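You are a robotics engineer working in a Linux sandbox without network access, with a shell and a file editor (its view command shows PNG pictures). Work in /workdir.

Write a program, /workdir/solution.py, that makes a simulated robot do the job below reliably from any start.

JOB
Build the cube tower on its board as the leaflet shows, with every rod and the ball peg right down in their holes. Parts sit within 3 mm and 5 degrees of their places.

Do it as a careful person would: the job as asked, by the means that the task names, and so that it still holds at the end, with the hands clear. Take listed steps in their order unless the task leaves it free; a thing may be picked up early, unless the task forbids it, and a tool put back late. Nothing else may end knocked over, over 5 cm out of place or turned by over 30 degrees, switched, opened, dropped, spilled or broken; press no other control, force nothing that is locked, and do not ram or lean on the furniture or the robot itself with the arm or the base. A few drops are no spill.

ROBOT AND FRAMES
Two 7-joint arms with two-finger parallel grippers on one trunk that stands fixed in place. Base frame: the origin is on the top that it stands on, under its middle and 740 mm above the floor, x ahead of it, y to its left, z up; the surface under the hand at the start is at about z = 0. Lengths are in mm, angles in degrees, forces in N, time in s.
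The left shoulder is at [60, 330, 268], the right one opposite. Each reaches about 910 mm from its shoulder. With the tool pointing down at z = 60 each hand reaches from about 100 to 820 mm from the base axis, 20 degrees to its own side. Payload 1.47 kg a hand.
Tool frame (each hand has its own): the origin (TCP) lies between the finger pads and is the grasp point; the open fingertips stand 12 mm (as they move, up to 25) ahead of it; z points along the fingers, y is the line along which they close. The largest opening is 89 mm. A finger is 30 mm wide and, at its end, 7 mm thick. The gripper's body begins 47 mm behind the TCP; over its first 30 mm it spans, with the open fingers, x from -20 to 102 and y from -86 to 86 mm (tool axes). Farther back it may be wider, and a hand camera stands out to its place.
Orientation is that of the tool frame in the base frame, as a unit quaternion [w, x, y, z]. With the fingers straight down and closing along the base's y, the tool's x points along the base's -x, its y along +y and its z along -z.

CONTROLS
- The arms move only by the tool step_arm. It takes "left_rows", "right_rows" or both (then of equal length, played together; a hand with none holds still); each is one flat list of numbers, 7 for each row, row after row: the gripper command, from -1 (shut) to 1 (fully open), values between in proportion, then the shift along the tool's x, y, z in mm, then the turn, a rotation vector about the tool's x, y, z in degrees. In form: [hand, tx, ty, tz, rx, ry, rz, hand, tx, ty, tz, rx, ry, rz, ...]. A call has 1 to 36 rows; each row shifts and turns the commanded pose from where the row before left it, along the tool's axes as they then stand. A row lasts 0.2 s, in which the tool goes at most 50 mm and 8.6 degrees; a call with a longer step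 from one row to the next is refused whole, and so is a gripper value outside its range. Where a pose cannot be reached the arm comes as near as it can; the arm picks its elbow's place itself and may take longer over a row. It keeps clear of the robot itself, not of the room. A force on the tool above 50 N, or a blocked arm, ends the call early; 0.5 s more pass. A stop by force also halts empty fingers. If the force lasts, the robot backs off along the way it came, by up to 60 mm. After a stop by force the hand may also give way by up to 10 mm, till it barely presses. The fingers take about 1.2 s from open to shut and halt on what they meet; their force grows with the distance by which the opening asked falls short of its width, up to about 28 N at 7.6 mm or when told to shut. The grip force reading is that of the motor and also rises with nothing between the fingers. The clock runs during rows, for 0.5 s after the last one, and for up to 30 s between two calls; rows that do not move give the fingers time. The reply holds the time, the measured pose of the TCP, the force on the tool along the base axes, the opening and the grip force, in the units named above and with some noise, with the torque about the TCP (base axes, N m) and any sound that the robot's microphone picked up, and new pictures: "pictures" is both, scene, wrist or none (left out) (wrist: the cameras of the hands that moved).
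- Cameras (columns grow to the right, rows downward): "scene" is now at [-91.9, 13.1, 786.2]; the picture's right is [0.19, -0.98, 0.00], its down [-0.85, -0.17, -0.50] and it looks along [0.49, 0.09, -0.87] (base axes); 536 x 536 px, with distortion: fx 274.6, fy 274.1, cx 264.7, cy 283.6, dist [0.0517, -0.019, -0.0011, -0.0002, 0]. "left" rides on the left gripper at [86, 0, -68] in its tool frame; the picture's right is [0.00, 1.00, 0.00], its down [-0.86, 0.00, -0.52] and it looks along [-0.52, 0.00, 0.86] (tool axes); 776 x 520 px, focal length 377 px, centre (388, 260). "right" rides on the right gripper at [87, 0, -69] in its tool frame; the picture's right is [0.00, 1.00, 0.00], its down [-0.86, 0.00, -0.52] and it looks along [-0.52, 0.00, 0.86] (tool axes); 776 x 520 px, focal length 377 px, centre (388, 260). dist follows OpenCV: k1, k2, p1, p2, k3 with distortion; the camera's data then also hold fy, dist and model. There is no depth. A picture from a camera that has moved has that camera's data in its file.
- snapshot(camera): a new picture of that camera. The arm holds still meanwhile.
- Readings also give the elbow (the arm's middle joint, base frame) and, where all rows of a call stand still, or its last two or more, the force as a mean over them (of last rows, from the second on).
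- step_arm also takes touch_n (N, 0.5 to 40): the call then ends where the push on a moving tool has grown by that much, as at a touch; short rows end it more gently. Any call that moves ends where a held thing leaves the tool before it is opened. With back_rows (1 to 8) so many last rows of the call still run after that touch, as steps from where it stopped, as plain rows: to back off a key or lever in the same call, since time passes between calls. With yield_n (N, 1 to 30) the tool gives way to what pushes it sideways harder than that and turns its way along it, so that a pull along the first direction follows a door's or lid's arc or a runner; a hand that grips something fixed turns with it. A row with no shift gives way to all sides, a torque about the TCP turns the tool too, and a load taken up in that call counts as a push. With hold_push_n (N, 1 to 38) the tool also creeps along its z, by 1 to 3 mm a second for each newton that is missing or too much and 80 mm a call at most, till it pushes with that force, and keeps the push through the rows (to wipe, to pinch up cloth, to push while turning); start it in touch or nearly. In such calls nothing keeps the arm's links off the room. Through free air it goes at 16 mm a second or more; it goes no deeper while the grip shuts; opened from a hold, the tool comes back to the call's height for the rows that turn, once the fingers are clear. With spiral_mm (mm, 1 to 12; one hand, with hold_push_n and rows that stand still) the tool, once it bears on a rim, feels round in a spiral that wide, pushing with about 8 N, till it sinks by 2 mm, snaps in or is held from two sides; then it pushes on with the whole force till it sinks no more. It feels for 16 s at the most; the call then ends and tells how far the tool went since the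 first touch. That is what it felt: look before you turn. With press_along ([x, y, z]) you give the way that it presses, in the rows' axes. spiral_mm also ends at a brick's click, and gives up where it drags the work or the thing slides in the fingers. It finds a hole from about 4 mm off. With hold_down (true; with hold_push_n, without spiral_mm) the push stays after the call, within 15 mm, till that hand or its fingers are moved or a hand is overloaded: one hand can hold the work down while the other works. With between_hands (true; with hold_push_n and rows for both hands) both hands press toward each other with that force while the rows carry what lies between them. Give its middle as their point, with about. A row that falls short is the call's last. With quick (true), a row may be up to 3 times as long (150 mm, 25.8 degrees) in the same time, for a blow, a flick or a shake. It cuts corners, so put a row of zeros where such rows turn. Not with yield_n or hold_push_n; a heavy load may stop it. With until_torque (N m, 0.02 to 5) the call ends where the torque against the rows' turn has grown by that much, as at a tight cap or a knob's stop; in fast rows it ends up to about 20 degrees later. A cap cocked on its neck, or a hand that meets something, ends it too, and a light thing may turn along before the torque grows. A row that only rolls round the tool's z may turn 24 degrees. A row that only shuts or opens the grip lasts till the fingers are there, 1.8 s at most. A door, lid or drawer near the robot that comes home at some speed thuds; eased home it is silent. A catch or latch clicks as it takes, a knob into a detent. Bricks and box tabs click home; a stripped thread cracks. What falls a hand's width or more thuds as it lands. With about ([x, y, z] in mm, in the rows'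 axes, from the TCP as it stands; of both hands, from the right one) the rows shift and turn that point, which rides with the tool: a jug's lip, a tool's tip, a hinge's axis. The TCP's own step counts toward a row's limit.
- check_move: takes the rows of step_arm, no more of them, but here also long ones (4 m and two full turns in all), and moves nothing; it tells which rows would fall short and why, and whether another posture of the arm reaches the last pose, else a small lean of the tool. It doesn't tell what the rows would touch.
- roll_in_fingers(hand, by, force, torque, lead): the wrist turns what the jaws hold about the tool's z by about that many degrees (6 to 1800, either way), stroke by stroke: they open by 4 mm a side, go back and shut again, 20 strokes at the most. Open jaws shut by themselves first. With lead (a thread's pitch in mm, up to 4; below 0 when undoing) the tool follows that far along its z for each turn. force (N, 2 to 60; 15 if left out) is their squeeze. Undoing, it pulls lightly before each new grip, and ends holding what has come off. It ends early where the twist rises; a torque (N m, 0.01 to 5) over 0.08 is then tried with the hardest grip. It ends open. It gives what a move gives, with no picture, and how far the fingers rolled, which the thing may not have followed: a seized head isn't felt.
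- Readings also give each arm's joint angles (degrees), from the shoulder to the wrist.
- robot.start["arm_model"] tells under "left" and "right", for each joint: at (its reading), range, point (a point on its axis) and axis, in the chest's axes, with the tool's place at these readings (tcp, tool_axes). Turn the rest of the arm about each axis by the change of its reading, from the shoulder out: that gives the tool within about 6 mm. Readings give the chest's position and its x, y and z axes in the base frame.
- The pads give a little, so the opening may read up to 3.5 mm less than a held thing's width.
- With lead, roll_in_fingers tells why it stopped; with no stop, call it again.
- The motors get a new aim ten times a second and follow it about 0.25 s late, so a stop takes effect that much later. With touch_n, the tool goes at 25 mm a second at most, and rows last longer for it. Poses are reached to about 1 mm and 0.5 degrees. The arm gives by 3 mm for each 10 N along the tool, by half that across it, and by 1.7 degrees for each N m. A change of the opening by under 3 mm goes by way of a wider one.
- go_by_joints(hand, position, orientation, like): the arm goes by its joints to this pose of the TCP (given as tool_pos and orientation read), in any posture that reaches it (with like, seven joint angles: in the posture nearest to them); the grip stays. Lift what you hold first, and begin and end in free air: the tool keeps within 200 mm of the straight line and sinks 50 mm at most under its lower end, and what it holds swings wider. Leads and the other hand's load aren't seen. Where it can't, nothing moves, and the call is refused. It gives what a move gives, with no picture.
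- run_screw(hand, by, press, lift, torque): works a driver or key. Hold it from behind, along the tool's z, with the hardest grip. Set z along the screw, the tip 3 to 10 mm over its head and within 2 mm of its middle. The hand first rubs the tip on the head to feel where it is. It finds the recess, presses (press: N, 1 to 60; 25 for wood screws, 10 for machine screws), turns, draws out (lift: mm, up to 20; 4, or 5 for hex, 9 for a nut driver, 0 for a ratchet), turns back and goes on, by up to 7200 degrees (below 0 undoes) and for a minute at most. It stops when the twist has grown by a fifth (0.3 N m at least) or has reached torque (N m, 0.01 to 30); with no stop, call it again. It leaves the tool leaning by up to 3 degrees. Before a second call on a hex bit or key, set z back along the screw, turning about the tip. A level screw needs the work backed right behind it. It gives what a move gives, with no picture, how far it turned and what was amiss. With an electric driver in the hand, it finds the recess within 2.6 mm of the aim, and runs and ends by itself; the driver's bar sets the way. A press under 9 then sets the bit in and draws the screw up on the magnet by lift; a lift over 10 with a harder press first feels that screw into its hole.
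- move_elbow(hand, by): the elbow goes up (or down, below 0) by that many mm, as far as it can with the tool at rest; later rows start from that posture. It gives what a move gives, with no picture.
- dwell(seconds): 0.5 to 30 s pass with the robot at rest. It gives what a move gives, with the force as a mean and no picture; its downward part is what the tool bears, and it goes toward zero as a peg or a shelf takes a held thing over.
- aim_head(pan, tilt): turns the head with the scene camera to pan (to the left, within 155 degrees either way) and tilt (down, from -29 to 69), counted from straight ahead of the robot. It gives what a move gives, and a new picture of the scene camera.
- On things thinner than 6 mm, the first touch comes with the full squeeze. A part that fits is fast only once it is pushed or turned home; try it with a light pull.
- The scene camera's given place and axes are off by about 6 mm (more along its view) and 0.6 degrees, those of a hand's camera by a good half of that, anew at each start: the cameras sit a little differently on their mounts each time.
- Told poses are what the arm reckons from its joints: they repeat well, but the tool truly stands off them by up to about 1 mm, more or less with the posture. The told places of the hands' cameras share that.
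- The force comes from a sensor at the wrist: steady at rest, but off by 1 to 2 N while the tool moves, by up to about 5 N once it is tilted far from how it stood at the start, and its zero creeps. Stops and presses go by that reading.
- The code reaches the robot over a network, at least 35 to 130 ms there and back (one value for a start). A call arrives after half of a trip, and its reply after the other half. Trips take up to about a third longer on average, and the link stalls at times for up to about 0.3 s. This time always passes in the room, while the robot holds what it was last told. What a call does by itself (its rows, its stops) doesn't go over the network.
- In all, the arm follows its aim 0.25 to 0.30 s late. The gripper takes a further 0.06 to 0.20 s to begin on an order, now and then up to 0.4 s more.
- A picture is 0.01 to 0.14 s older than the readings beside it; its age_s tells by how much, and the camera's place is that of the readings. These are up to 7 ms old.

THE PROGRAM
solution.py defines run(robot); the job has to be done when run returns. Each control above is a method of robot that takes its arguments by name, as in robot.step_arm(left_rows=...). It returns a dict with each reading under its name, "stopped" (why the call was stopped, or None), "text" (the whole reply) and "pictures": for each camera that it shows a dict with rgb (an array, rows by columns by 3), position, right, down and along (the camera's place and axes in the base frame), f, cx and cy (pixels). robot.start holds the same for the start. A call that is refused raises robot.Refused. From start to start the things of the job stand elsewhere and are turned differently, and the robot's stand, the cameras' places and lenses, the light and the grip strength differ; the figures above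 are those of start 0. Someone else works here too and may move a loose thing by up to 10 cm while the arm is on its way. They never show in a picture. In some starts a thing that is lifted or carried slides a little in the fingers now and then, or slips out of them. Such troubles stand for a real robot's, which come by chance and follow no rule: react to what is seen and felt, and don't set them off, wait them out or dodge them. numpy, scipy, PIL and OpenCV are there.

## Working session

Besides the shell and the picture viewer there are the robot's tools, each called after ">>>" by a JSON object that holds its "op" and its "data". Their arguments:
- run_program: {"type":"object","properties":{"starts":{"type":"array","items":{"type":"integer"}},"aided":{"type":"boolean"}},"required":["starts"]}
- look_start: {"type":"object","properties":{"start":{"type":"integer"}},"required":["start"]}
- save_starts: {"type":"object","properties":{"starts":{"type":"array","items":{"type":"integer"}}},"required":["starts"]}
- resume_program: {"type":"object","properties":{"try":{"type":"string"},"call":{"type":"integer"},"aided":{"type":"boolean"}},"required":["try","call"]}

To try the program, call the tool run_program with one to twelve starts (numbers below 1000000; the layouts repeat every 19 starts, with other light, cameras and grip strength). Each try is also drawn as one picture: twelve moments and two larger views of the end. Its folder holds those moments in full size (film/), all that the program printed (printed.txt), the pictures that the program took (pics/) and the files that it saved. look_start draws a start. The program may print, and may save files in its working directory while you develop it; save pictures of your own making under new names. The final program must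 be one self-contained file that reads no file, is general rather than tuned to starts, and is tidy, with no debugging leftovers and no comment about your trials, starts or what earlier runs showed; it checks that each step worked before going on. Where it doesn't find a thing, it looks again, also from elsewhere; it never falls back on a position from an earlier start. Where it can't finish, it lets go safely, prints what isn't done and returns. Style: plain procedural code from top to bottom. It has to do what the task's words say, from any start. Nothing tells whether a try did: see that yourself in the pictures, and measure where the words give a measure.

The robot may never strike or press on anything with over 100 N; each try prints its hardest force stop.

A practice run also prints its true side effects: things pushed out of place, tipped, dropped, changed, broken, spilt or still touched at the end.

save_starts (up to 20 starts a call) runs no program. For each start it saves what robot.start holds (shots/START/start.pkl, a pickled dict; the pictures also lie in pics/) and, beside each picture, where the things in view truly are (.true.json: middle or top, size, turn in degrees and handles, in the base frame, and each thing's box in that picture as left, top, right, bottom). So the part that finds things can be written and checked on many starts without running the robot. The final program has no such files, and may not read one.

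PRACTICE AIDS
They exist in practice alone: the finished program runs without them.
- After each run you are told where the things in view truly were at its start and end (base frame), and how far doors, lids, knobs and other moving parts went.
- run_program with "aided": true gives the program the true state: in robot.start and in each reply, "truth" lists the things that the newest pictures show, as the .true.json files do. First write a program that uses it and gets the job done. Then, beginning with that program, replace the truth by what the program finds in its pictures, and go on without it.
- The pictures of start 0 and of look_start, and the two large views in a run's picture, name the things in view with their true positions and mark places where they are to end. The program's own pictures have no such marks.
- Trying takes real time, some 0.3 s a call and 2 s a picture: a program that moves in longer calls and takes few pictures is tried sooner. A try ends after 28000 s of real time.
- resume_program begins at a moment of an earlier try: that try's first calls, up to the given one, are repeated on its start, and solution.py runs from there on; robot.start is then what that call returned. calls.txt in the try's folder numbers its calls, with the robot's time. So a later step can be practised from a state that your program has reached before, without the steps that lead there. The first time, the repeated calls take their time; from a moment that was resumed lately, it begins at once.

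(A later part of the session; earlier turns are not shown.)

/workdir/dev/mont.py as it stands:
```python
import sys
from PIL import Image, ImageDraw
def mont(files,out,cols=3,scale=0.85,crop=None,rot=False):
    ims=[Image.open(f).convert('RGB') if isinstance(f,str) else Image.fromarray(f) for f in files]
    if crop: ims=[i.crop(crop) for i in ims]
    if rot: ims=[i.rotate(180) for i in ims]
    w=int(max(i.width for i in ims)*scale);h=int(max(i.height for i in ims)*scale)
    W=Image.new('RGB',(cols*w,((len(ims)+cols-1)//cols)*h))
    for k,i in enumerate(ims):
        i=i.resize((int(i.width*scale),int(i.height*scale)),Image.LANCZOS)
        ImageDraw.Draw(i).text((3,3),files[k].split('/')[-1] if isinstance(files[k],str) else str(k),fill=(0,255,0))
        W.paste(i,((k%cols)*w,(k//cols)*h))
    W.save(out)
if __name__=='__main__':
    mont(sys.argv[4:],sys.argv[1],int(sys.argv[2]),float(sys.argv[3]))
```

View /workdir/v/a.png

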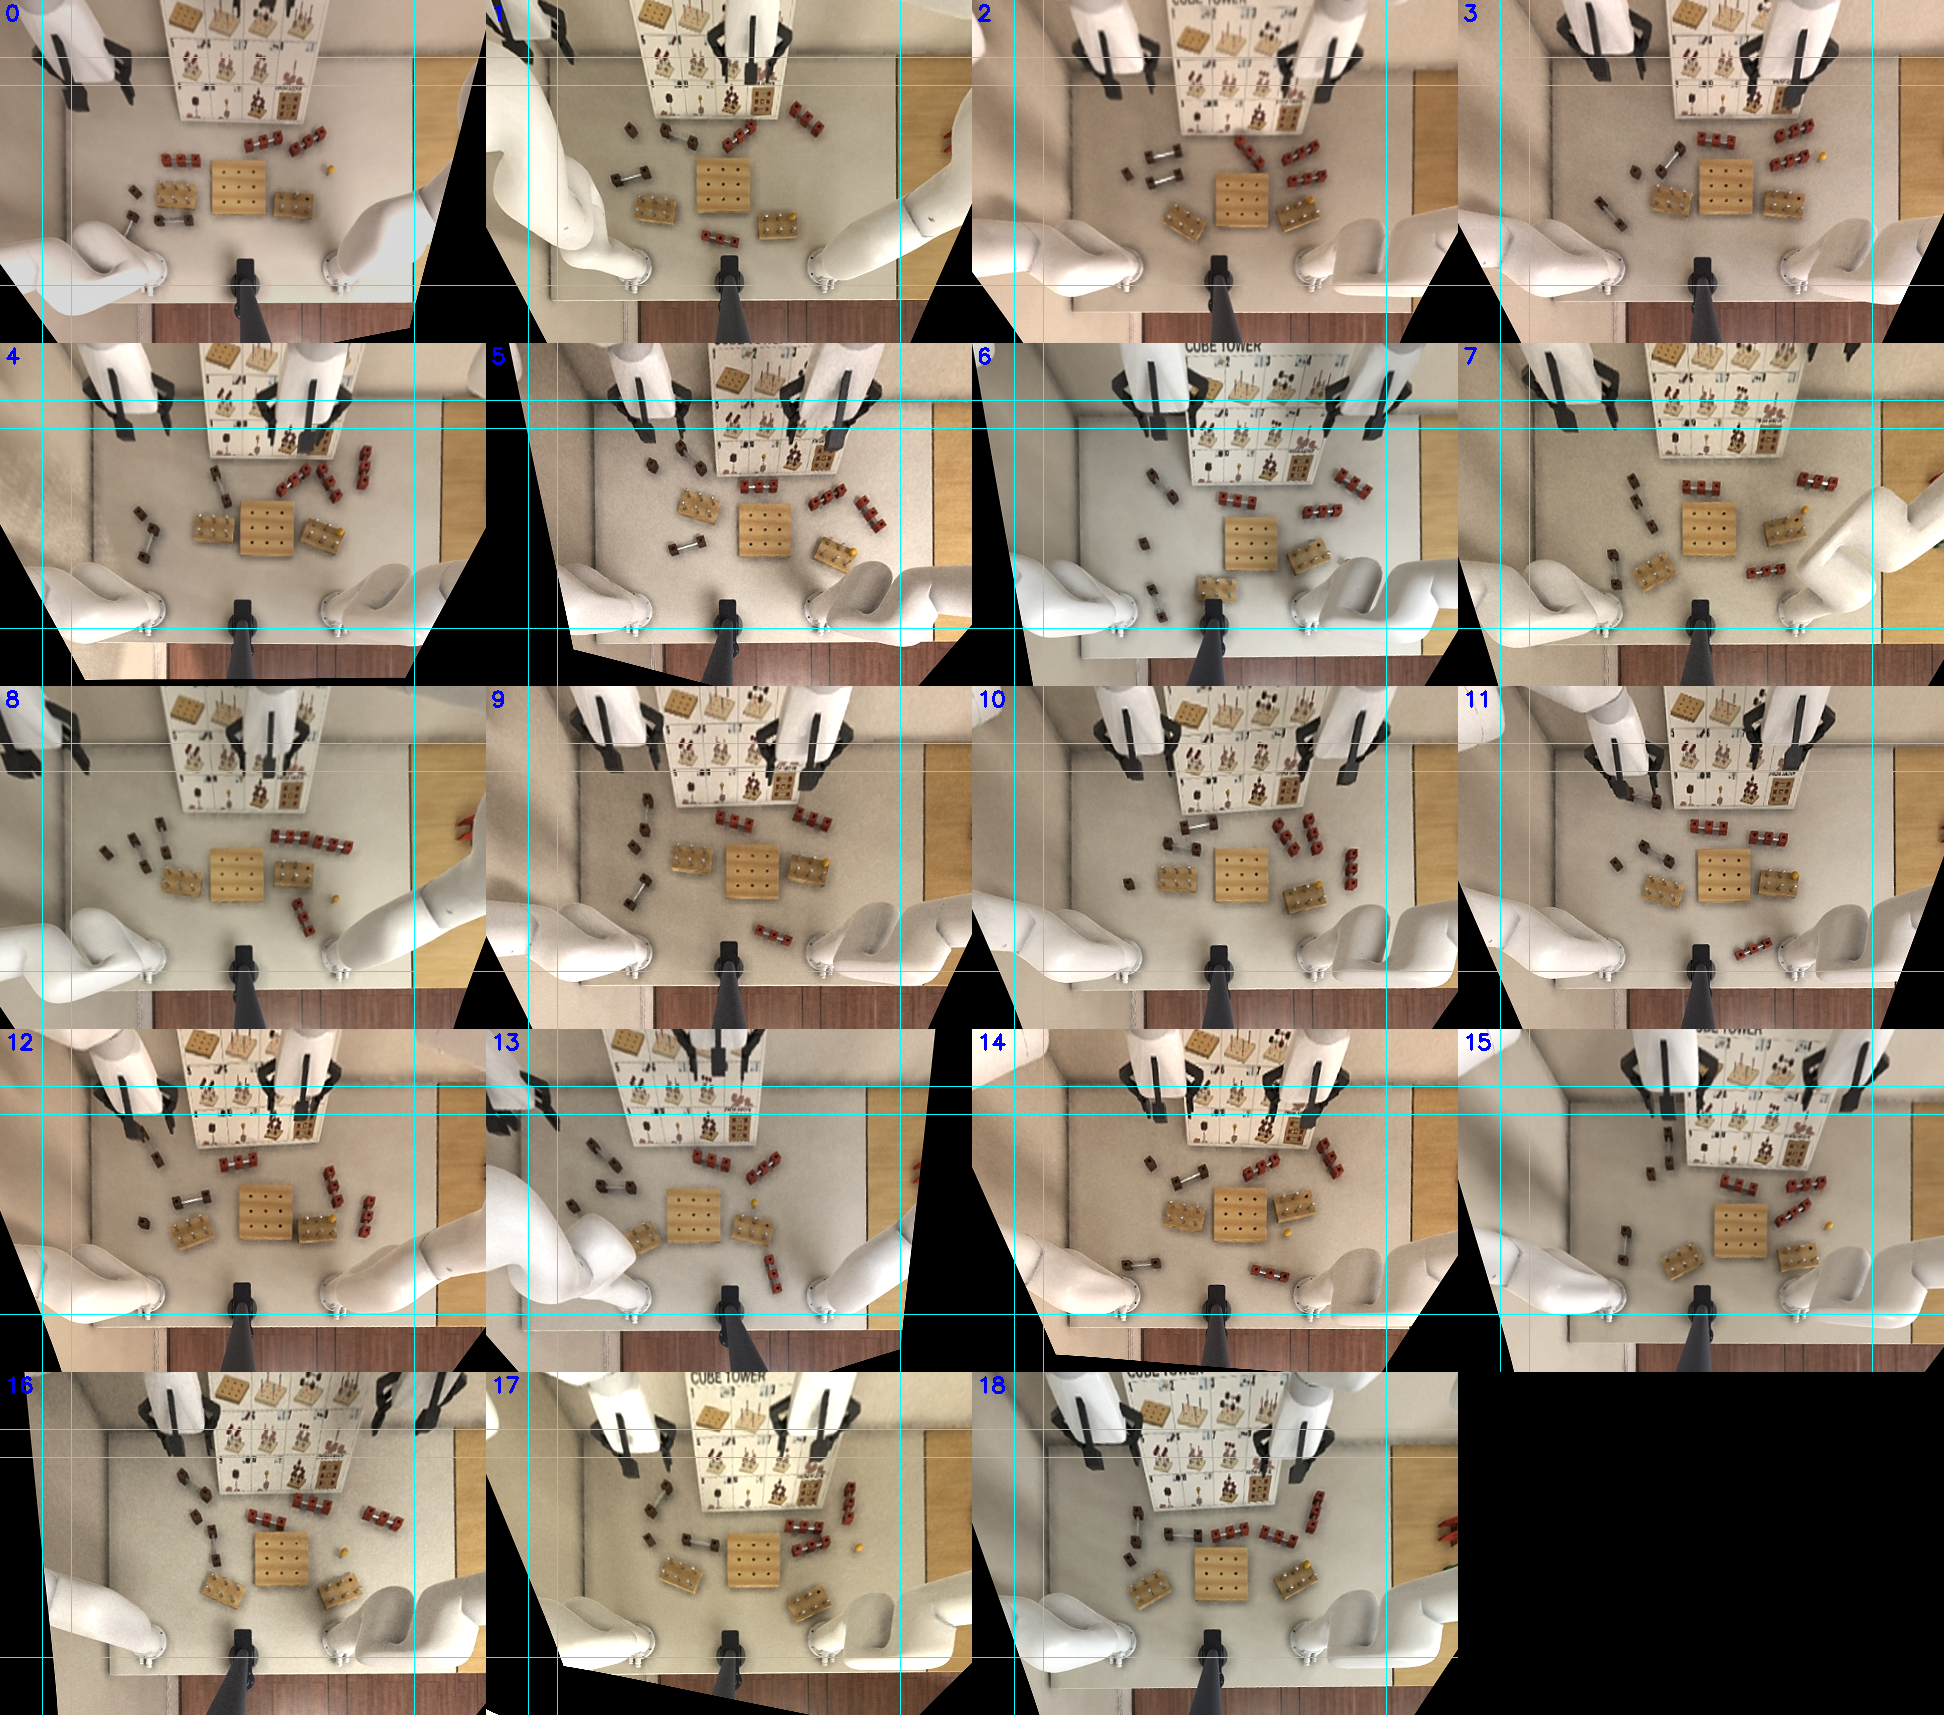

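```bash
cd /workdir; cat > dev/kin0.py <<'E'
import pickle,numpy as np,cv2
from scipy.spatial.transform import Rotation as Rot
L=pickle.load(open('runs/004_start2/log.pkl','rb'))
S=L[0][1]
def fk(h,q):
    m=S['arm_model'][h];R=np.eye(3);t=np.array(S['chest position'],float);P=[];A=[]
    for i in range(7):
        a=np.array(m['axis'][i]);a=a/np.linalg.norm(a);p=np.array(m['point'][i])
        P.append(R@p+t);A.append(R@a)
        Ri=Rot.from_rotvec(a*np.radians(q[i]-m['at'][i])).as_matrix()
        t=t+R@(p-Ri@p);R=R@Ri
    return R@np.array(m['tcp'])+t,R@np.array(m['tool_axes']).T,np.array(P),np.array(A)
def pose(r,h):
    q=r[h+'_orientation'];return np.array(r[h+'_tool_pos']),Rot.from_quat([*q[1:],q[0]]).as_matrix()
def track(h,q,p1,R1,n=30):
    p0,R0,_,_=fk(h,q);rv=Rot.from_matrix(R1@R0.T).as_rotvec();q=np.array(q,float)
    for k in range(1,n+1):
        pt=p0+(p1-p0)*k/n;Rt=Rot.from_rotvec(rv*k/n).as_matrix()@R0
        for _ in range(2):
            p,R,P,A=fk(h,q);J=np.vstack([np.cross(A,p-P).T,A.T])
            q+=np.degrees(np.linalg.pinv(J)@np.r_[pt-p,Rot.from_matrix(Rt@R.T).as_rotvec()])
    return q
if __name__=='__main__':
  for h in('left','right'):
    e=[fk(h,r[h+'_joint angles'])[0]-pose(r,h)[0] for t,r in L[1:-1]]
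    print(h,np.abs(e).max(0),np.mean(e,0))
    p,R,P,A=fk(h,np.zeros(7));print(np.round(p),np.round(R,2),np.round(P),np.round(A,2),sep='\n')
    n=0
    for (t0,r0),(t,r) in zip(L[:-2],L[1:-1]):
        if np.linalg.norm(pose(r,h)[0]-pose(r0,h)[0])>90 and n<16:
            n+=1
            q=track(h,r0[h+'_joint angles'],*pose(r,h))
            print(t,np.round(r0[h+'_joint angles']).astype(int),np.round(r[h+'_joint angles']).astype(int),np.round(q-r[h+'_joint angles']).astype(int))
E
python3 dev/kin0.py
```

```text
left [1.11472774 0.83919063 0.69826393] [-0.0944604   0.14295451  0.04288222]
[ -41.  330. 1150.]
[[-1.  0.  0.]
 [-0. -1.  0.]
 [ 0.  0.  1.]]
[[  60.  330.  268.]
 [  60.  330.  268.]
 [  60.  330.  561.]
 [ 112.  330.  561.]
 [  35.  330.  904.]
 [  35.  330.  904.]
 [ -41.  330. 1000.]]
[[ 0.  0. -1.]
 [-0.  1.  0.]
 [ 0. -0. -1.]
 [ 0.  1. -0.]
 [-0. -0. -1.]
 [ 0.  1. -0.]
 [-0. -0. -1.]]
park [  38  -21  -16  122   -6   78 -155] [ 15 -39  -5 136  -3  83 -78] [0 0 0 0 0 0 0]
goto [ 15 -39  -5 135  -3  83 -78] [ 16 -29   8 129   4  80 -52] [0 0 0 0 0 0 0]
4over [ 16 -29   8 129   4  80 -52] [ 16 -14  10 155   3  38 -51] [0 0 1 0 0 0 0]
carry [ 16 -19   9 153   4  45 -52] [ 31  13  26 120  -8  49 -28] [0 0 0 0 0 0 0]
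goto [ 31  13  27 120  -7  50 -28] [ 10  -4  10 138   0  46 -58] [0 0 0 0 0 0 0]
lift [ 10   9  10 142  -3  30 -55] [  9  -5  10 137   1  48 -58] [0 0 0 0 0 0 0]
carry [  9  -5  10 137   1  48 -58] [ 31   2  36 130  -2  48 -22] [0 0 0 0 0 0 0]
goto [ 31   4  36 131  -3  47 -22] [  40  -28   22  158   13   49 -100] [0 0 0 0 0 0 0]
carry [  41  -28   21  158   13   49 -100] [ 33   4  20 129  -2  47 -97] [0 0 0 0 0 0 0]
goto [ 32   5  21 130  -3  46 -96] [  44  -43   20  160   16   63 -104] [0 0 0 0 0 0 0]
lift [  45  -26   25  170   19   36 -103] [  44  -43   20  160   16   63 -104] [ 1  0 -1  0 -1  0  1]
carry [  44  -43   20  160   16   63 -104] [ 37 -11  26 136   6  54 -96] [-1  0  1  0  0  0  0]
goto [ 37 -10  27 138   6  52 -97] [  36  -37   17  159   12   58 -100] [0 0 0 0 0 0 0]
lift [ 36 -18  21 167  12  32 -99] [  35  -37   17  158   12   59 -100] [ 1  0 -1  0 -1  0  0]
carry [  35  -37   17  158   12   59 -100] [ 35  17  26 108  -9  58 -78] [0 0 0 0 0 0 0]
goto [ 35  18  27 108  -9  58 -78] [  34  -49   23  164   18   65 -106] [ 5  1 -4  0 -4 -1  3]
right [0.71214236 0.67297794 0.75312611] [0.03759145 0.06097838 0.01040665]
[ -41. -330. 1150.]
[[-1.  0.  0.]
 [-0. -1.  0.]
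 [ 0.  0.  1.]]
[[  60. -330.  268.]
 [  60. -330.  268.]
 [  60. -330.  561.]
 [ 113. -330.  561.]
 [  35. -330.  903.]
 [  35. -330.  903.]
 [ -41. -330. 1000.]]
[[ 0.  0.  1.]
 [ 0.  1.  0.]
 [ 0. -0.  1.]
 [-0.  1.  0.]
 [ 0.  0.  1.]
 [-0.  1.  0.]
 [ 0.  0.  1.]]
park [  80  -31  -47  120  -22   83 -139] [ 40 -48 -31 134 -23  90 -72] [0 0 0 0 0 0 0]
goto [ 40 -48 -31 134 -23  90 -72] [ 53 -56 -13 143 -11  93 -74] [0 0 0 0 0 0 0]
0over [ 53 -56 -13 143 -11  93 -74] [ 49 -54 -22 174 -21  60 -74] [0 0 0 0 0 0 0]
carry [ 48 -55 -22 173 -20  61 -74] [ 67  -4 -19 139  -2  45 -71] [ 1  0 -1  0  0  0  0]
goto [ 64  -3 -17 139  -2  44 -71] [ 46 -72 -18 180 -18  72 -76] [0 0 1 0 0 0 0]
carry [  90 -102  -52  173  -53  106  -38] [143 -68 -73 144 -63  82 -14] [ 0 -1  0  0  0  1  0]
goto [143 -66 -74 145 -64  80 -14] [ 81 -94 -60 168 -61 100 -37] [0 0 0 0 0 0 0]
carry [ 82 -94 -60 168 -61 100 -37] [120 -75 -73 146 -68  87 -20] [0 0 0 0 0 0 0]
goto [120 -74 -74 146 -68  86 -20] [  71 -102  -54  176  -55  105  -40] [0 0 0 0 0 0 0]
carry [  74 -101  -50  173  -51  106  -39] [114 -69 -60 159 -55  80 -12] [0 0 0 0 0 0 0]
up [112 -67 -62 160 -57  78 -12] [118 -64 -38 136 -34 100 -15] [0 0 0 0 0 0 0]
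park [118 -64 -38 136 -34 100 -15] [ 94 -86 -39 130 -50 124 -32] [0 0 0 0 0 0 0]
goto [ 93 -86 -39 130 -50 124 -33] [ 73  -8 -39 110  -6  77 173] [  78  -74  -12   -7  -65   49 -313]
10over [ 73  -8 -39 110  -6  77 173] [ 73  11 -44 132  10  41 161] [-3  0  3  0 -1  0  1]
lift [ 68  19 -38 133  20  33 153] [ 75  -1 -44 127  -1  53 169] [ 1  0 -1  0  0  0  0]
carry [ 75  -1 -44 127  -1  53 169] [ 97 -19 -42 141 -17  54  67] [-2  1  2  0  1  0 -1]
```

```bash
cd /workdir; python3 - <<'E'
import sys;sys.path.insert(0,'dev')
from mont import mont
import pickle,numpy as np,cv2
import kin0
from scipy.spatial.transform import Rotation as Rot
def frames(S,h,q):
    m=S['arm_model'][h];R=np.eye(3);t=np.array(S['chest position'],float);F=[(R,t)]
    for i in range(7):
        a=np.array(m['axis'][i]);a=a/np.linalg.norm(a);p=np.array(m['point'][i])
        Ri=Rot.from_rotvec(a*np.radians(q[i]-m['at'][i])).as_matrix()
        t=t+R@(p-Ri@p);R=R@Ri;F.append((R,t))
    return F
ims=[]
for i in [0,1,7,13,10,12]:
    S=pickle.load(open(f'shots/{i}/start.pkl','rb'));c=S['pictures']['scene']
    im=cv2.resize(c['rgb'],None,fx=1.25,fy=1.25,interpolation=cv2.INTER_CUBIC)
    K=np.array([[c['f'],0,c['cx']],[0,c['fy'],c['cy']],[0,0,1]]);Rc=np.array([c['right'],c['down'],c['along']])
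    for h,sy in(('left',330),('right',-330)):
        F0=frames(S,h,np.zeros(7));F=frames(S,h,S[h+'_joint angles'])
        def pt(k,p):
            p=np.array(p,float)+[60,sy,0];l=F0[k][0].T@(p-F0[k][1]);return F[k][0]@l+F[k][1]
        for k,p,r,col in [(0,(0,0,10),63,0),(0,(0,0,120),48,0),(1,(0,0,268),50,0),(2,(0,65,268),48,1),(2,(0,-65,268),48,2),(2,(0,0,430),48,0),(3,(52,0,561),48,0),(4,(52,65,561),45,1),(4,(52,-65,561),45,2),(4,(-25,0,640),45,0),(4,(-25,0,760),42,0),(5,(-25,0,903),42,0),(5,(-25,55,903),40,1),(5,(-25,-55,903),40,2),(6,(-101,0,903),45,0),(7,(-101,0,1000),42,0),(7,(-101,0,1070),38,0)]:
            Q=Rc@(pt(k,p)-c['position'])
            u=Q/np.linalg.norm(Q);e1=np.cross(u,[1,0,0]);e1/=np.linalg.norm(e1);e2=np.cross(u,e1);a=np.linspace(0,6.28,30)[:,None]
            uv,_=cv2.projectPoints(Q+r*(np.cos(a)*e1+np.sin(a)*e2),np.zeros(3),np.zeros(3),K,c['dist'])
            if np.abs(uv).max()<1500: cv2.polylines(im,[np.int32(uv*1.25)],True,[(0,160,0),(255,0,0),(0,0,255)][col],1)
    ims.append(im)
mont(ims,'v/a.png',3,1)
E
```

```text
(no output)
```

View /workdir/v/a.png

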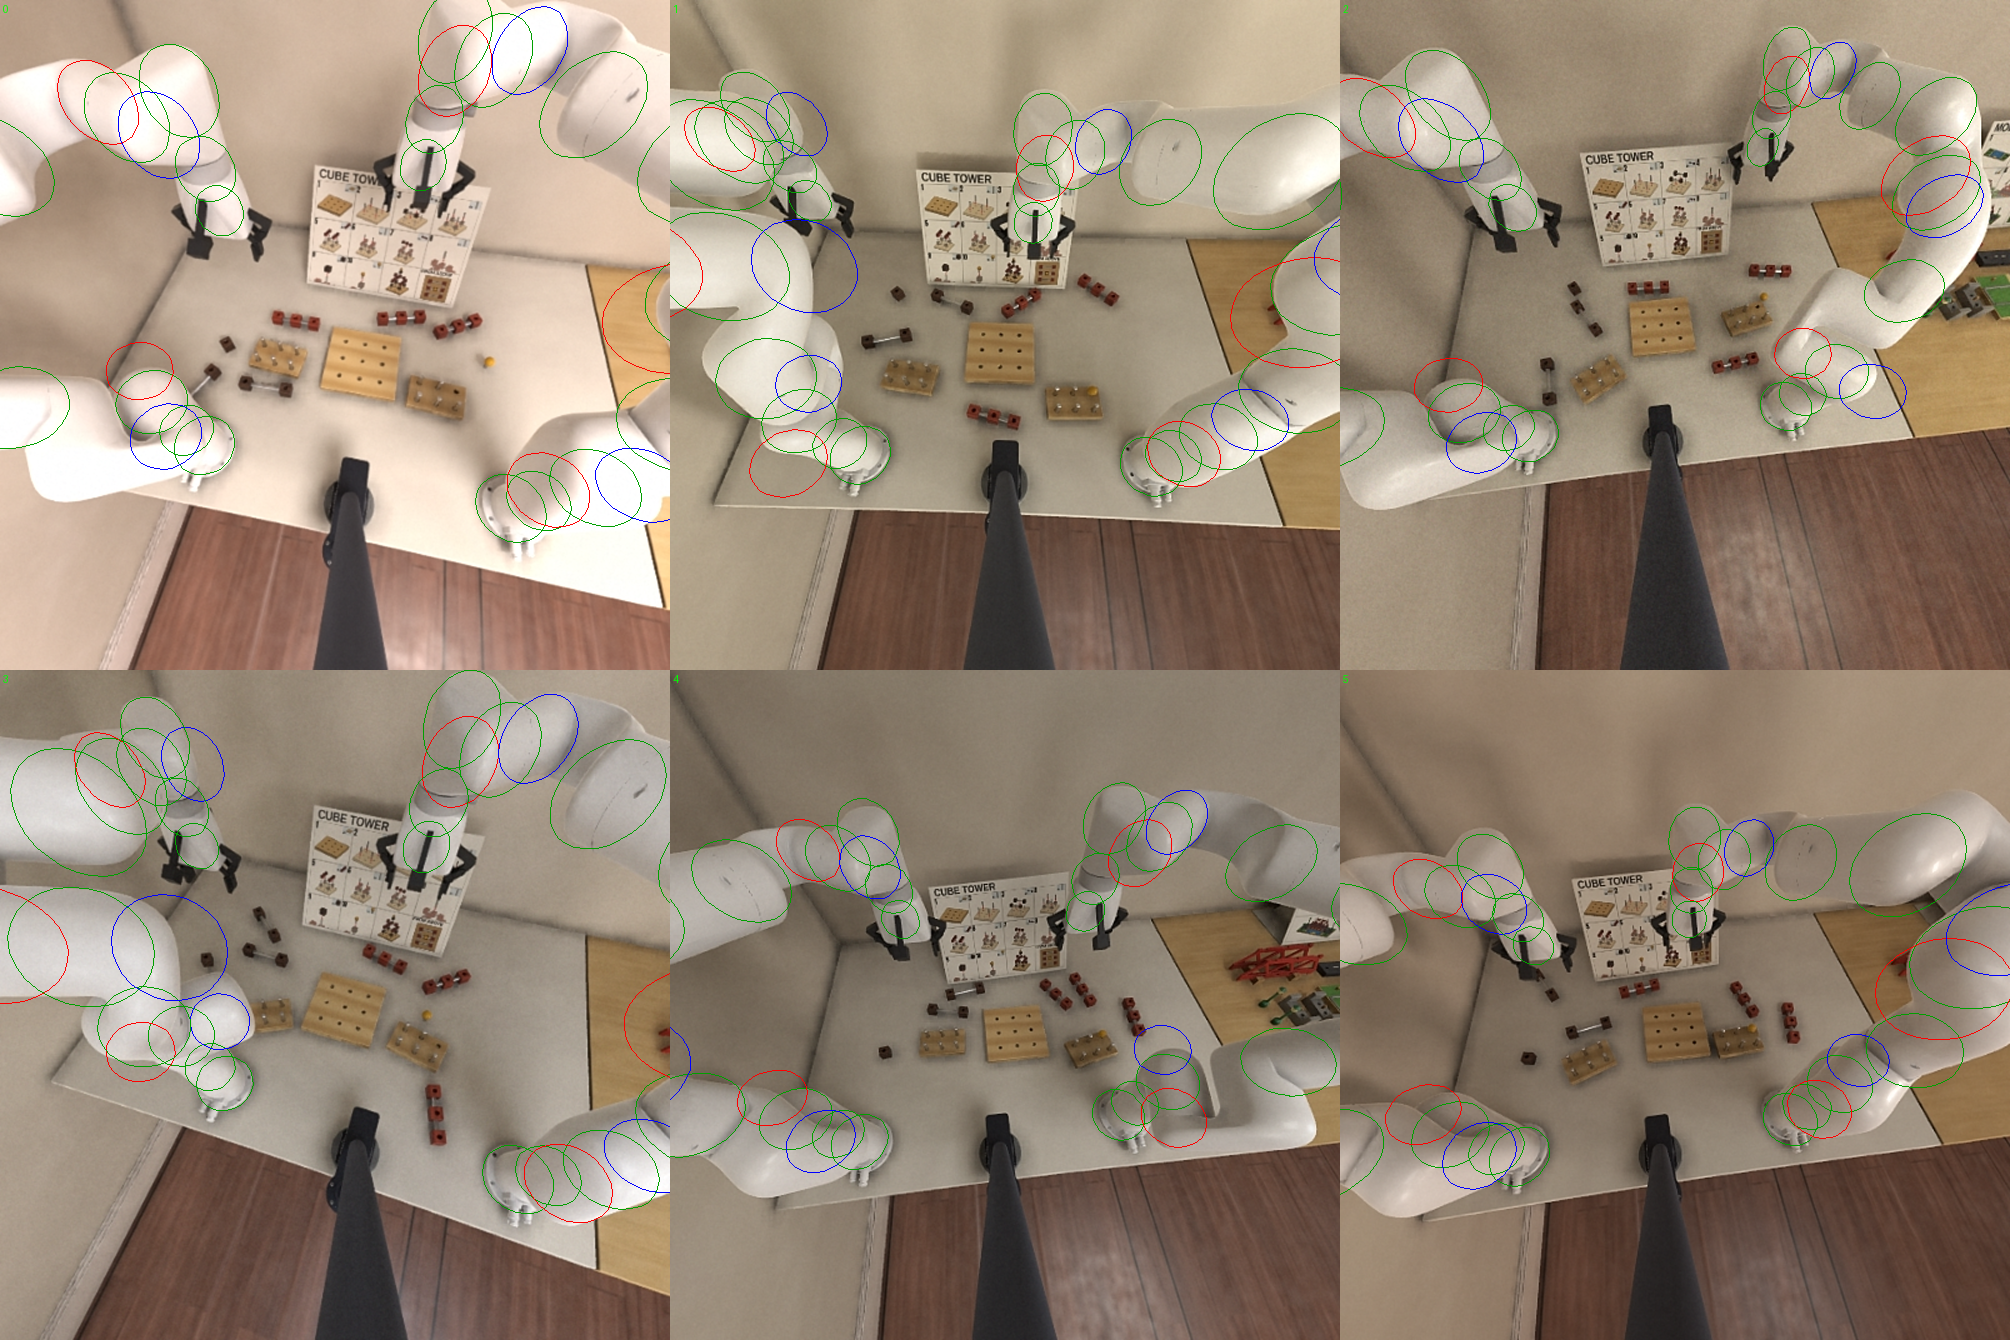

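```bash
cd /workdir; sed -n 279,288p runs/004_start2/printed.txt | cut -c1-200; python3 - <<'E'
import pickle,sys
sys.path.insert(0,'dev')
from mont import mont
L=pickle.load(open('runs/004_start2/log.pkl','rb'))
D={t:[v for k,v in r['pictures'].items()][0]['rgb'] for t,r in L if r['pictures']}
mont([D[k] for k in ['14at','14shut','14low']],'v/a.png',3,0.6)
for t,r in L:
    if r['stopped'] and 'left the tool' in r['stopped']: print({k:v for k,v in r.items() if not k.startswith(('left_','right_','chest','head','truth','text','pict'))})
for i in range(19):
    d=pickle.load(open(f'shots/{i}/start.pkl','rb'))
    print(i,[(c,p['rgb'].shape[:2],p['f'],p['cx'],p['cy'],p.get('model'),p.get('dist')) for c,p in sorted(d['pictures'].items()) if c!='right'],d['pictures']['right']['f'],d['pictures']['right'].get('dist'))
E
```

```text
up left t 374.3 p [281.6 -26.6 305.1] err [ -3.4   3.4 -14.9] [ 1.12  0.59 -0.27] F [0.0, -0.3, 0.4] None [0.04, 0.02, 0.0] open 59.6 0.1 J [ 24 -12  30 115   6  77 -82] None None 2.5
park left t 377.1 p [337.5 292.5 309.6] err [ -2.5   2.5 -10.4] [ 1.13  0.65 -0.16] F [0.2, 0.0, 0.2] None [0.0, 0.05, 0.01] open 59.6 0.1 J [  5 -39   2 137   0  83 -83] None None 2.0
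goto right t 381.9 p [ 446.2 -280.7  309.2] err [  0.2   0.3 -10.8] [-0.23  0.28  0.42] F [-0.4, 0.6, -0.5] None [-0.08, -0.06, -0.01] open 45.6 0.1 J [ 67 -28 -48 120 -21  81  91] None None 3.4
14over right t 384.0 p [ 445.5 -281.6   89. ] err [ -0.5  -0.6 -10. ] [0.03 0.25 0.42] F [-0.3, 0.4, -0.2] None [-0.03, -0.06, 0.0] open 45.6 0.0 J [ 81  -5 -74 144  -8  38  78] None None 3.6
14at right t 385.6 p [ 446.5 -280.4   23. ] err [ 0.5  0.6 -6. ] [0.09 0.35 0.42] F [-5.3, 2.9, 15.4] None [-0.23, 0.12, -0.04] open 47.6 4.4 J [ 66  18 -55 144  32  30  49] None None 2.5
14shut right t 388.1 p [ 447.5 -281.    24.9] err [ 1.5  0.  -4.1] [0.   0.   0.16] F [-5.7, 0.2, 20.1] [-5.44, 1.08, 18.89] [-0.14, 0.09, 0.04] open 28.0 24.7 J [ 67  18 -56 144  31  29  49] None Non
lift right t 389.4 p [ 445.7 -281.5   35.1] err [-0.3 -0.5 -9.9] [0.   0.   0.16] F [-0.4, 0.6, -0.9] None [-0.07, -0.07, 0.0] open 28.0 24.7 J [ 70  15 -60 145  27  30  52] None None 1.6
lift right t 391.3 p [ 446.  -282.2  200.3] err [  0.   -1.2 -29.7] [ 0.17 -0.38  0.07] F [-0.7, 0.6, -0.8] None [-0.06, -0.08, 0.02] open 0.0 20.5 J [ 68 -26 -56 135 -24  62  92] stopped in row 6 (ri
carry right t 396.1 p [283.9 -80.2 230.1] err [-1.1 -0.2  0.1] [ 0.16 -0.    0.08] F [-0.2, 0.5, -0.5] None [-0.06, -0.03, 0.0] open 0.0 20.0 J [112 -47 -52 140 -36  77  -9] None None 5.0
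14low right t 397.2 p [284.  -80.3 194.9] err [-1.  -0.3 -0.1] [0.   0.16 0.  ] F [-0.4, 0.6, -0.4] None [-0.08, -0.06, 0.0] open 0.0 20.5 J [113 -46 -56 143 -38  71  -9] None None 1.9
{'stopped': 'stopped in row 3 (left hand): the held thing left the tool; the commanded pose is now the measured one', 't': 180.1, "left joints allow a turn about the tool's z of": [80.0, -270.0], 'stops so far': '1, the hardest at 50 N', 'stopped in row 3 (left hand)': 'the held thing left the tool; the commanded pose is now the measured one'}
{'stopped': 'stopped in row 6 (right hand): the held thing left the tool; the commanded pose is now the measured one', 't': 391.3, "right joints allow a turn about the tool's z of": [90.0, -300.0], 'hardest press of base, trunk or arm so far': '74 N', 'stops so far': '2, the hardest at 50 N', 'stopped in row 6 (right hand)': 'the held thing left the tool; the commanded pose is now the measured one'}
0 [('left', (520, 776), 377.3, 388.0, 260.0, None, None), ('scene', (536, 536), 274.6, 264.7, 283.6, 'radial', array([ 0.0517, -0.019 , -0.0011, -0.0002,  0.    ]))] 377.3 None
1 [('left', (520, 776), 377.3, 388.0, 260.0, None, None), ('scene', (536, 536), 259.7, 264.7, 283.6, 'radial', array([ 0.0517, -0.019 , -0.0011, -0.0002,  0.    ]))] 377.3 None
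2 [('left', (520, 776), 377.3, 388.0, 260.0, None, None), ('scene', (536, 536), 231.8, 264.7, 283.6, 'radial', array([ 0.0517, -0.019 , -0.0011, -0.0002,  0.    ]))] 377.3 None
3 [('left', (520, 776), 377.3, 388.0, 260.0, None, None), ('scene', (536, 536), 258.1, 264.7, 283.6, 'radial', array([ 0.0517, -0.019 , -0.0011, -0.0002,  0.    ]))] 377.3 None
4 [('left', (520, 776), 377.3, 388.0, 260.0, None, None), ('scene', (536, 536), 276.8, 264.7, 283.6, 'radial', array([ 0.0517, -0.019 , -0.0011, -0.0002,  0.    ]))] 377.3 None
5 [('left', (520, 776), 377.3, 388.0, 260.0, None, None), ('scene', (536, 536), 280.3, 264.7, 283.6, 'radial', array([ 0.0517, -0.019 , -0.0011, -0.0002,  0.    ]))] 377.3 None
6 [('left', (520, 776), 377.3, 388.0, 260.0, None, None), ('scene', (536, 536), 263.7, 264.7, 283.6, 'radial', array([ 0.0517, -0.019 , -0.0011, -0.0002,  0.    ]))] 377.3 None
7 [('left', (520, 776), 377.3, 388.0, 260.0, None, None), ('scene', (536, 536), 234.0, 264.7, 283.6, 'radial', array([ 0.0517, -0.019 , -0.0011, -0.0002,  0.    ]))] 377.3 None
8 [('left', (520, 776), 377.3, 388.0, 260.0, None, None), ('scene', (536, 536), 223.3, 264.7, 283.6, 'radial', array([ 0.0517, -0.019 , -0.0011, -0.0002,  0.    ]))] 377.3 None
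9 [('left', (520, 776), 377.3, 388.0, 260.0, None, None), ('scene', (536, 536), 243.7, 264.7, 283.6, 'radial', array([ 0.0517, -0.019 , -0.0011, -0.0002,  0.    ]))] 377.3 None
10 [('left', (520, 776), 377.3, 388.0, 260.0, None, None), ('scene', (536, 536), 229.6, 264.7, 283.6, 'radial', array([ 0.0517, -0.019 , -0.0011, -0.0002,  0.    ]))] 377.3 None
11 [('left', (520, 776), 377.3, 388.0, 260.0, None, None), ('scene', (536, 536), 275.6, 264.7, 283.6, 'radial', array([ 0.0517, -0.019 , -0.0011, -0.0002,  0.    ]))] 377.3 None
12 [('left', (520, 776), 377.3, 388.0, 260.0, None, None), ('scene', (536, 536), 239.4, 264.7, 283.6, 'radial', array([ 0.0517, -0.019 , -0.0011, -0.0002,  0.    ]))] 377.3 None
13 [('left', (520, 776), 377.3, 388.0, 260.0, None, None), ('scene', (536, 536), 270.3, 264.7, 283.6, 'radial', array([ 0.0517, -0.019 , -0.0011, -0.0002,  0.    ]))] 377.3 None
14 [('left', (520, 776), 377.3, 388.0, 260.0, None, None), ('scene', (536, 536), 273.7, 264.7, 283.6, 'radial', array([ 0.0517, -0.019 , -0.0011, -0.0002,  0.    ]))] 377.3 None
15 [('left', (520, 776), 377.3, 388.0, 260.0, None, None), ('scene', (536, 536), 238.6, 264.7, 283.6, 'radial', array([ 0.0517, -0.019 , -0.0011, -0.0002,  0.    ]))] 377.3 None
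16 [('left', (520, 776), 377.3, 388.0, 260.0, None, None), ('scene', (536, 536), 253.2, 264.7, 283.6, 'radial', array([ 0.0517, -0.019 , -0.0011, -0.0002,  0.    ]))] 377.3 None
17 [('left', (520, 776), 377.3, 388.0, 260.0, None, None), ('scene', (536, 536), 247.3, 264.7, 283.6, 'radial', array([ 0.0517, -0.019 , -0.0011, -0.0002,  0.    ]))] 377.3 None
18 [('left', (520, 776), 377.3, 388.0, 260.0, None, None), ('scene', (536, 536), 253.7, 264.7, 283.6, 'radial', array([ 0.0517, -0.019 , -0.0011, -0.0002,  0.    ]))] 377.3 None
```

View /workdir/v/a.png

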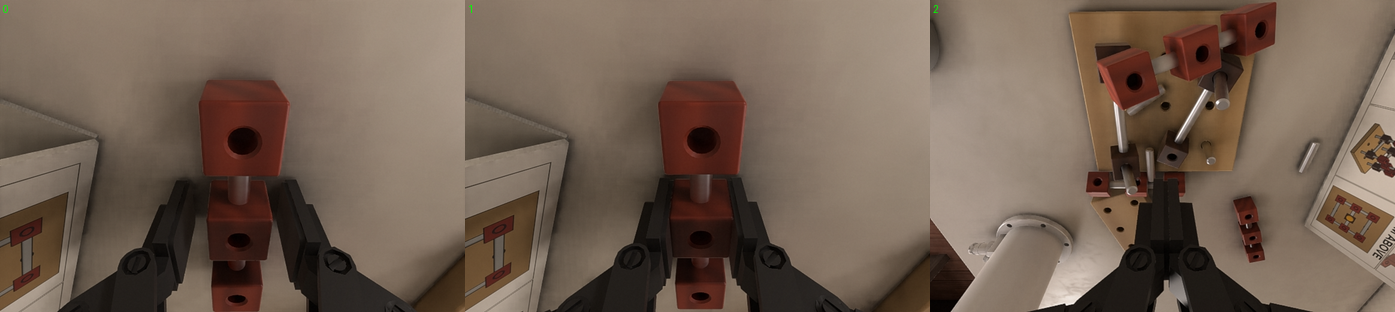

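```bash
cd /workdir; python3 - <<'E'
import pickle,json,numpy as np,cv2
def proj(c,P):
    Q=(np.array(P,float)-c['position'])@np.array([c['right'],c['down'],c['along']]).T
    return Q[...,:2]/Q[...,2:]*c['f']+[c['cx'],c['cy']]
rows={k:[] for k in('red','brown','finger')}
img=np.full((900,1500,3),255,np.uint8)
for i in range(19):
    d=pickle.load(open(f'shots/{i}/start.pkl','rb'))
    for h in('left','right'):
        c=d['pictures'][h];rgb=cv2.GaussianBlur(c['rgb'].astype(np.float32),(0,0),0.8)
        lg=np.log(rgb+6)
        a=lg[...,0]-lg[...,1];b=lg[...,1]-lg[...,2];l=lg.mean(2)
        sel=(l>np.percentile(l,45))&(np.abs(a)<.3)&(b<.3)
        ref=np.median(lg[sel],0)
        n=lg-ref;a=n[...,0]-n[...,1];b=n[...,1]-n[...,2];l=n.mean(2)
        noise=np.median(np.abs(c['rgb'][...,1]-rgb[...,1]))
        if h=='left': print(i,h,np.round(np.exp(ref)-6),'noise',round(noise,2),'finger',rgb[420,190].round(),end=' | ')
        else: print(np.round(np.exp(ref)-6),round(noise,2),rgb[420,190].round())
        rs=np.random.RandomState(0);ys=rs.randint(0,330,20000);xs=rs.randint(0,776,20000)
        for y,x in zip(ys,xs):
            col=np.clip(np.exp(n[y,x])*170,0,255)
            cv2.circle(img,(int(100+a[y,x]*500),int(750-b[y,x]*400)),1,col.tolist(),-1)
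            if abs(b[y,x])<.3: cv2.circle(img,(int(850+a[y,x]*500),int(200-l[y,x]*250)),1,col.tolist(),-1)
for v in np.arange(0,1.3,.2):
    cv2.putText(img,f'{v:.1f}',(int(100+v*500),890),0,.5,(0,0,0));cv2.putText(img,f'{v:.1f}',(int(850+v*500),890),0,.5,(0,0,0))
for v in np.arange(0,1.9,.2): cv2.putText(img,f'{v:.1f}',(0,int(750-v*400)),0,.5,(0,0,0))
for v in np.arange(-2.5,.6,.5): cv2.putText(img,f'{v:.1f}',(750,int(200-v*250)),0,.5,(0,0,0))
cv2.imwrite('v/a.png',img[...,::-1])
E
```

```text
0 left [148. 132. 119.] noise 0.57 finger [34. 29. 24.] | [188. 180. 168.] 0.56 [42. 39. 35.]
1 left [150. 142. 124.] noise 0.99 finger [35. 32. 27.] | [155. 137. 120.] 0.68 [46. 42. 39.]
2 left [131. 116. 102.] noise 0.74 finger [35. 31. 26.] | [149. 131. 114.] 0.46 [39. 33. 28.]
3 left [153. 141. 123.] noise 0.4 finger [41. 37. 31.] | [153. 138. 122.] 0.79 [40. 34. 28.]
4 left [136. 122. 106.] noise 0.49 finger [36. 34. 32.] | [140. 128. 112.] 0.58 [34. 34. 31.]
5 left [133. 117. 103.] noise 0.67 finger [24. 20. 15.] | [155. 136. 118.] 0.45 [33. 26. 22.]
6 left [130. 127. 119.] noise 1.11 finger [35. 33. 32.] | [138. 131. 122.] 0.97 [27. 25. 22.]
7 left [147. 134. 115.] noise 0.47 finger [33. 28. 24.] | [160. 143. 119.] 0.44 [29. 25. 20.]
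8 left [162. 149. 131.] noise 0.71 finger [38. 34. 29.] | [159. 158. 143.] 0.86 [33. 32. 30.]
9 left [146. 133. 117.] noise 0.94 finger [36. 31. 29.] | [129. 123. 107.] 1.25 [30. 28. 26.]
10 left [153. 140. 121.] noise 0.76 finger [37. 34. 28.] | [146. 139. 125.] 0.38 [35. 32. 27.]
11 left [137. 129. 116.] noise 0.45 finger [29. 27. 22.] | [163. 152. 135.] 0.65 [35. 32. 27.]
12 left [119. 104.  86.] noise 0.63 finger [26. 22. 17.] | [137. 120. 100.] 0.53 [35. 29. 23.]
13 left [139. 131. 119.] noise 0.63 finger [39. 35. 30.] | [190. 179. 169.] 1.21 [50. 48. 46.]
14 left [144. 129. 111.] noise 0.98 finger [34. 31. 27.] | [175. 167. 152.] 0.56 [40. 39. 37.]
15 left [139. 123. 103.] noise 0.84 finger [35. 30. 25.] | [143. 135. 120.] 0.51 [33. 30. 26.]
16 left [157. 139. 116.] noise 0.53 finger [31. 25. 20.] | [167. 154. 134.] 1.16 [34. 30. 24.]
17 left [147. 134. 109.] noise 0.64 finger [36. 30. 24.] | [152. 141. 117.] 0.97 [40. 38. 30.]
18 left [131. 123. 109.] noise 1.16 finger [29. 27. 24.] | [165. 156. 142.] 1.0 [39. 37. 35.]
```

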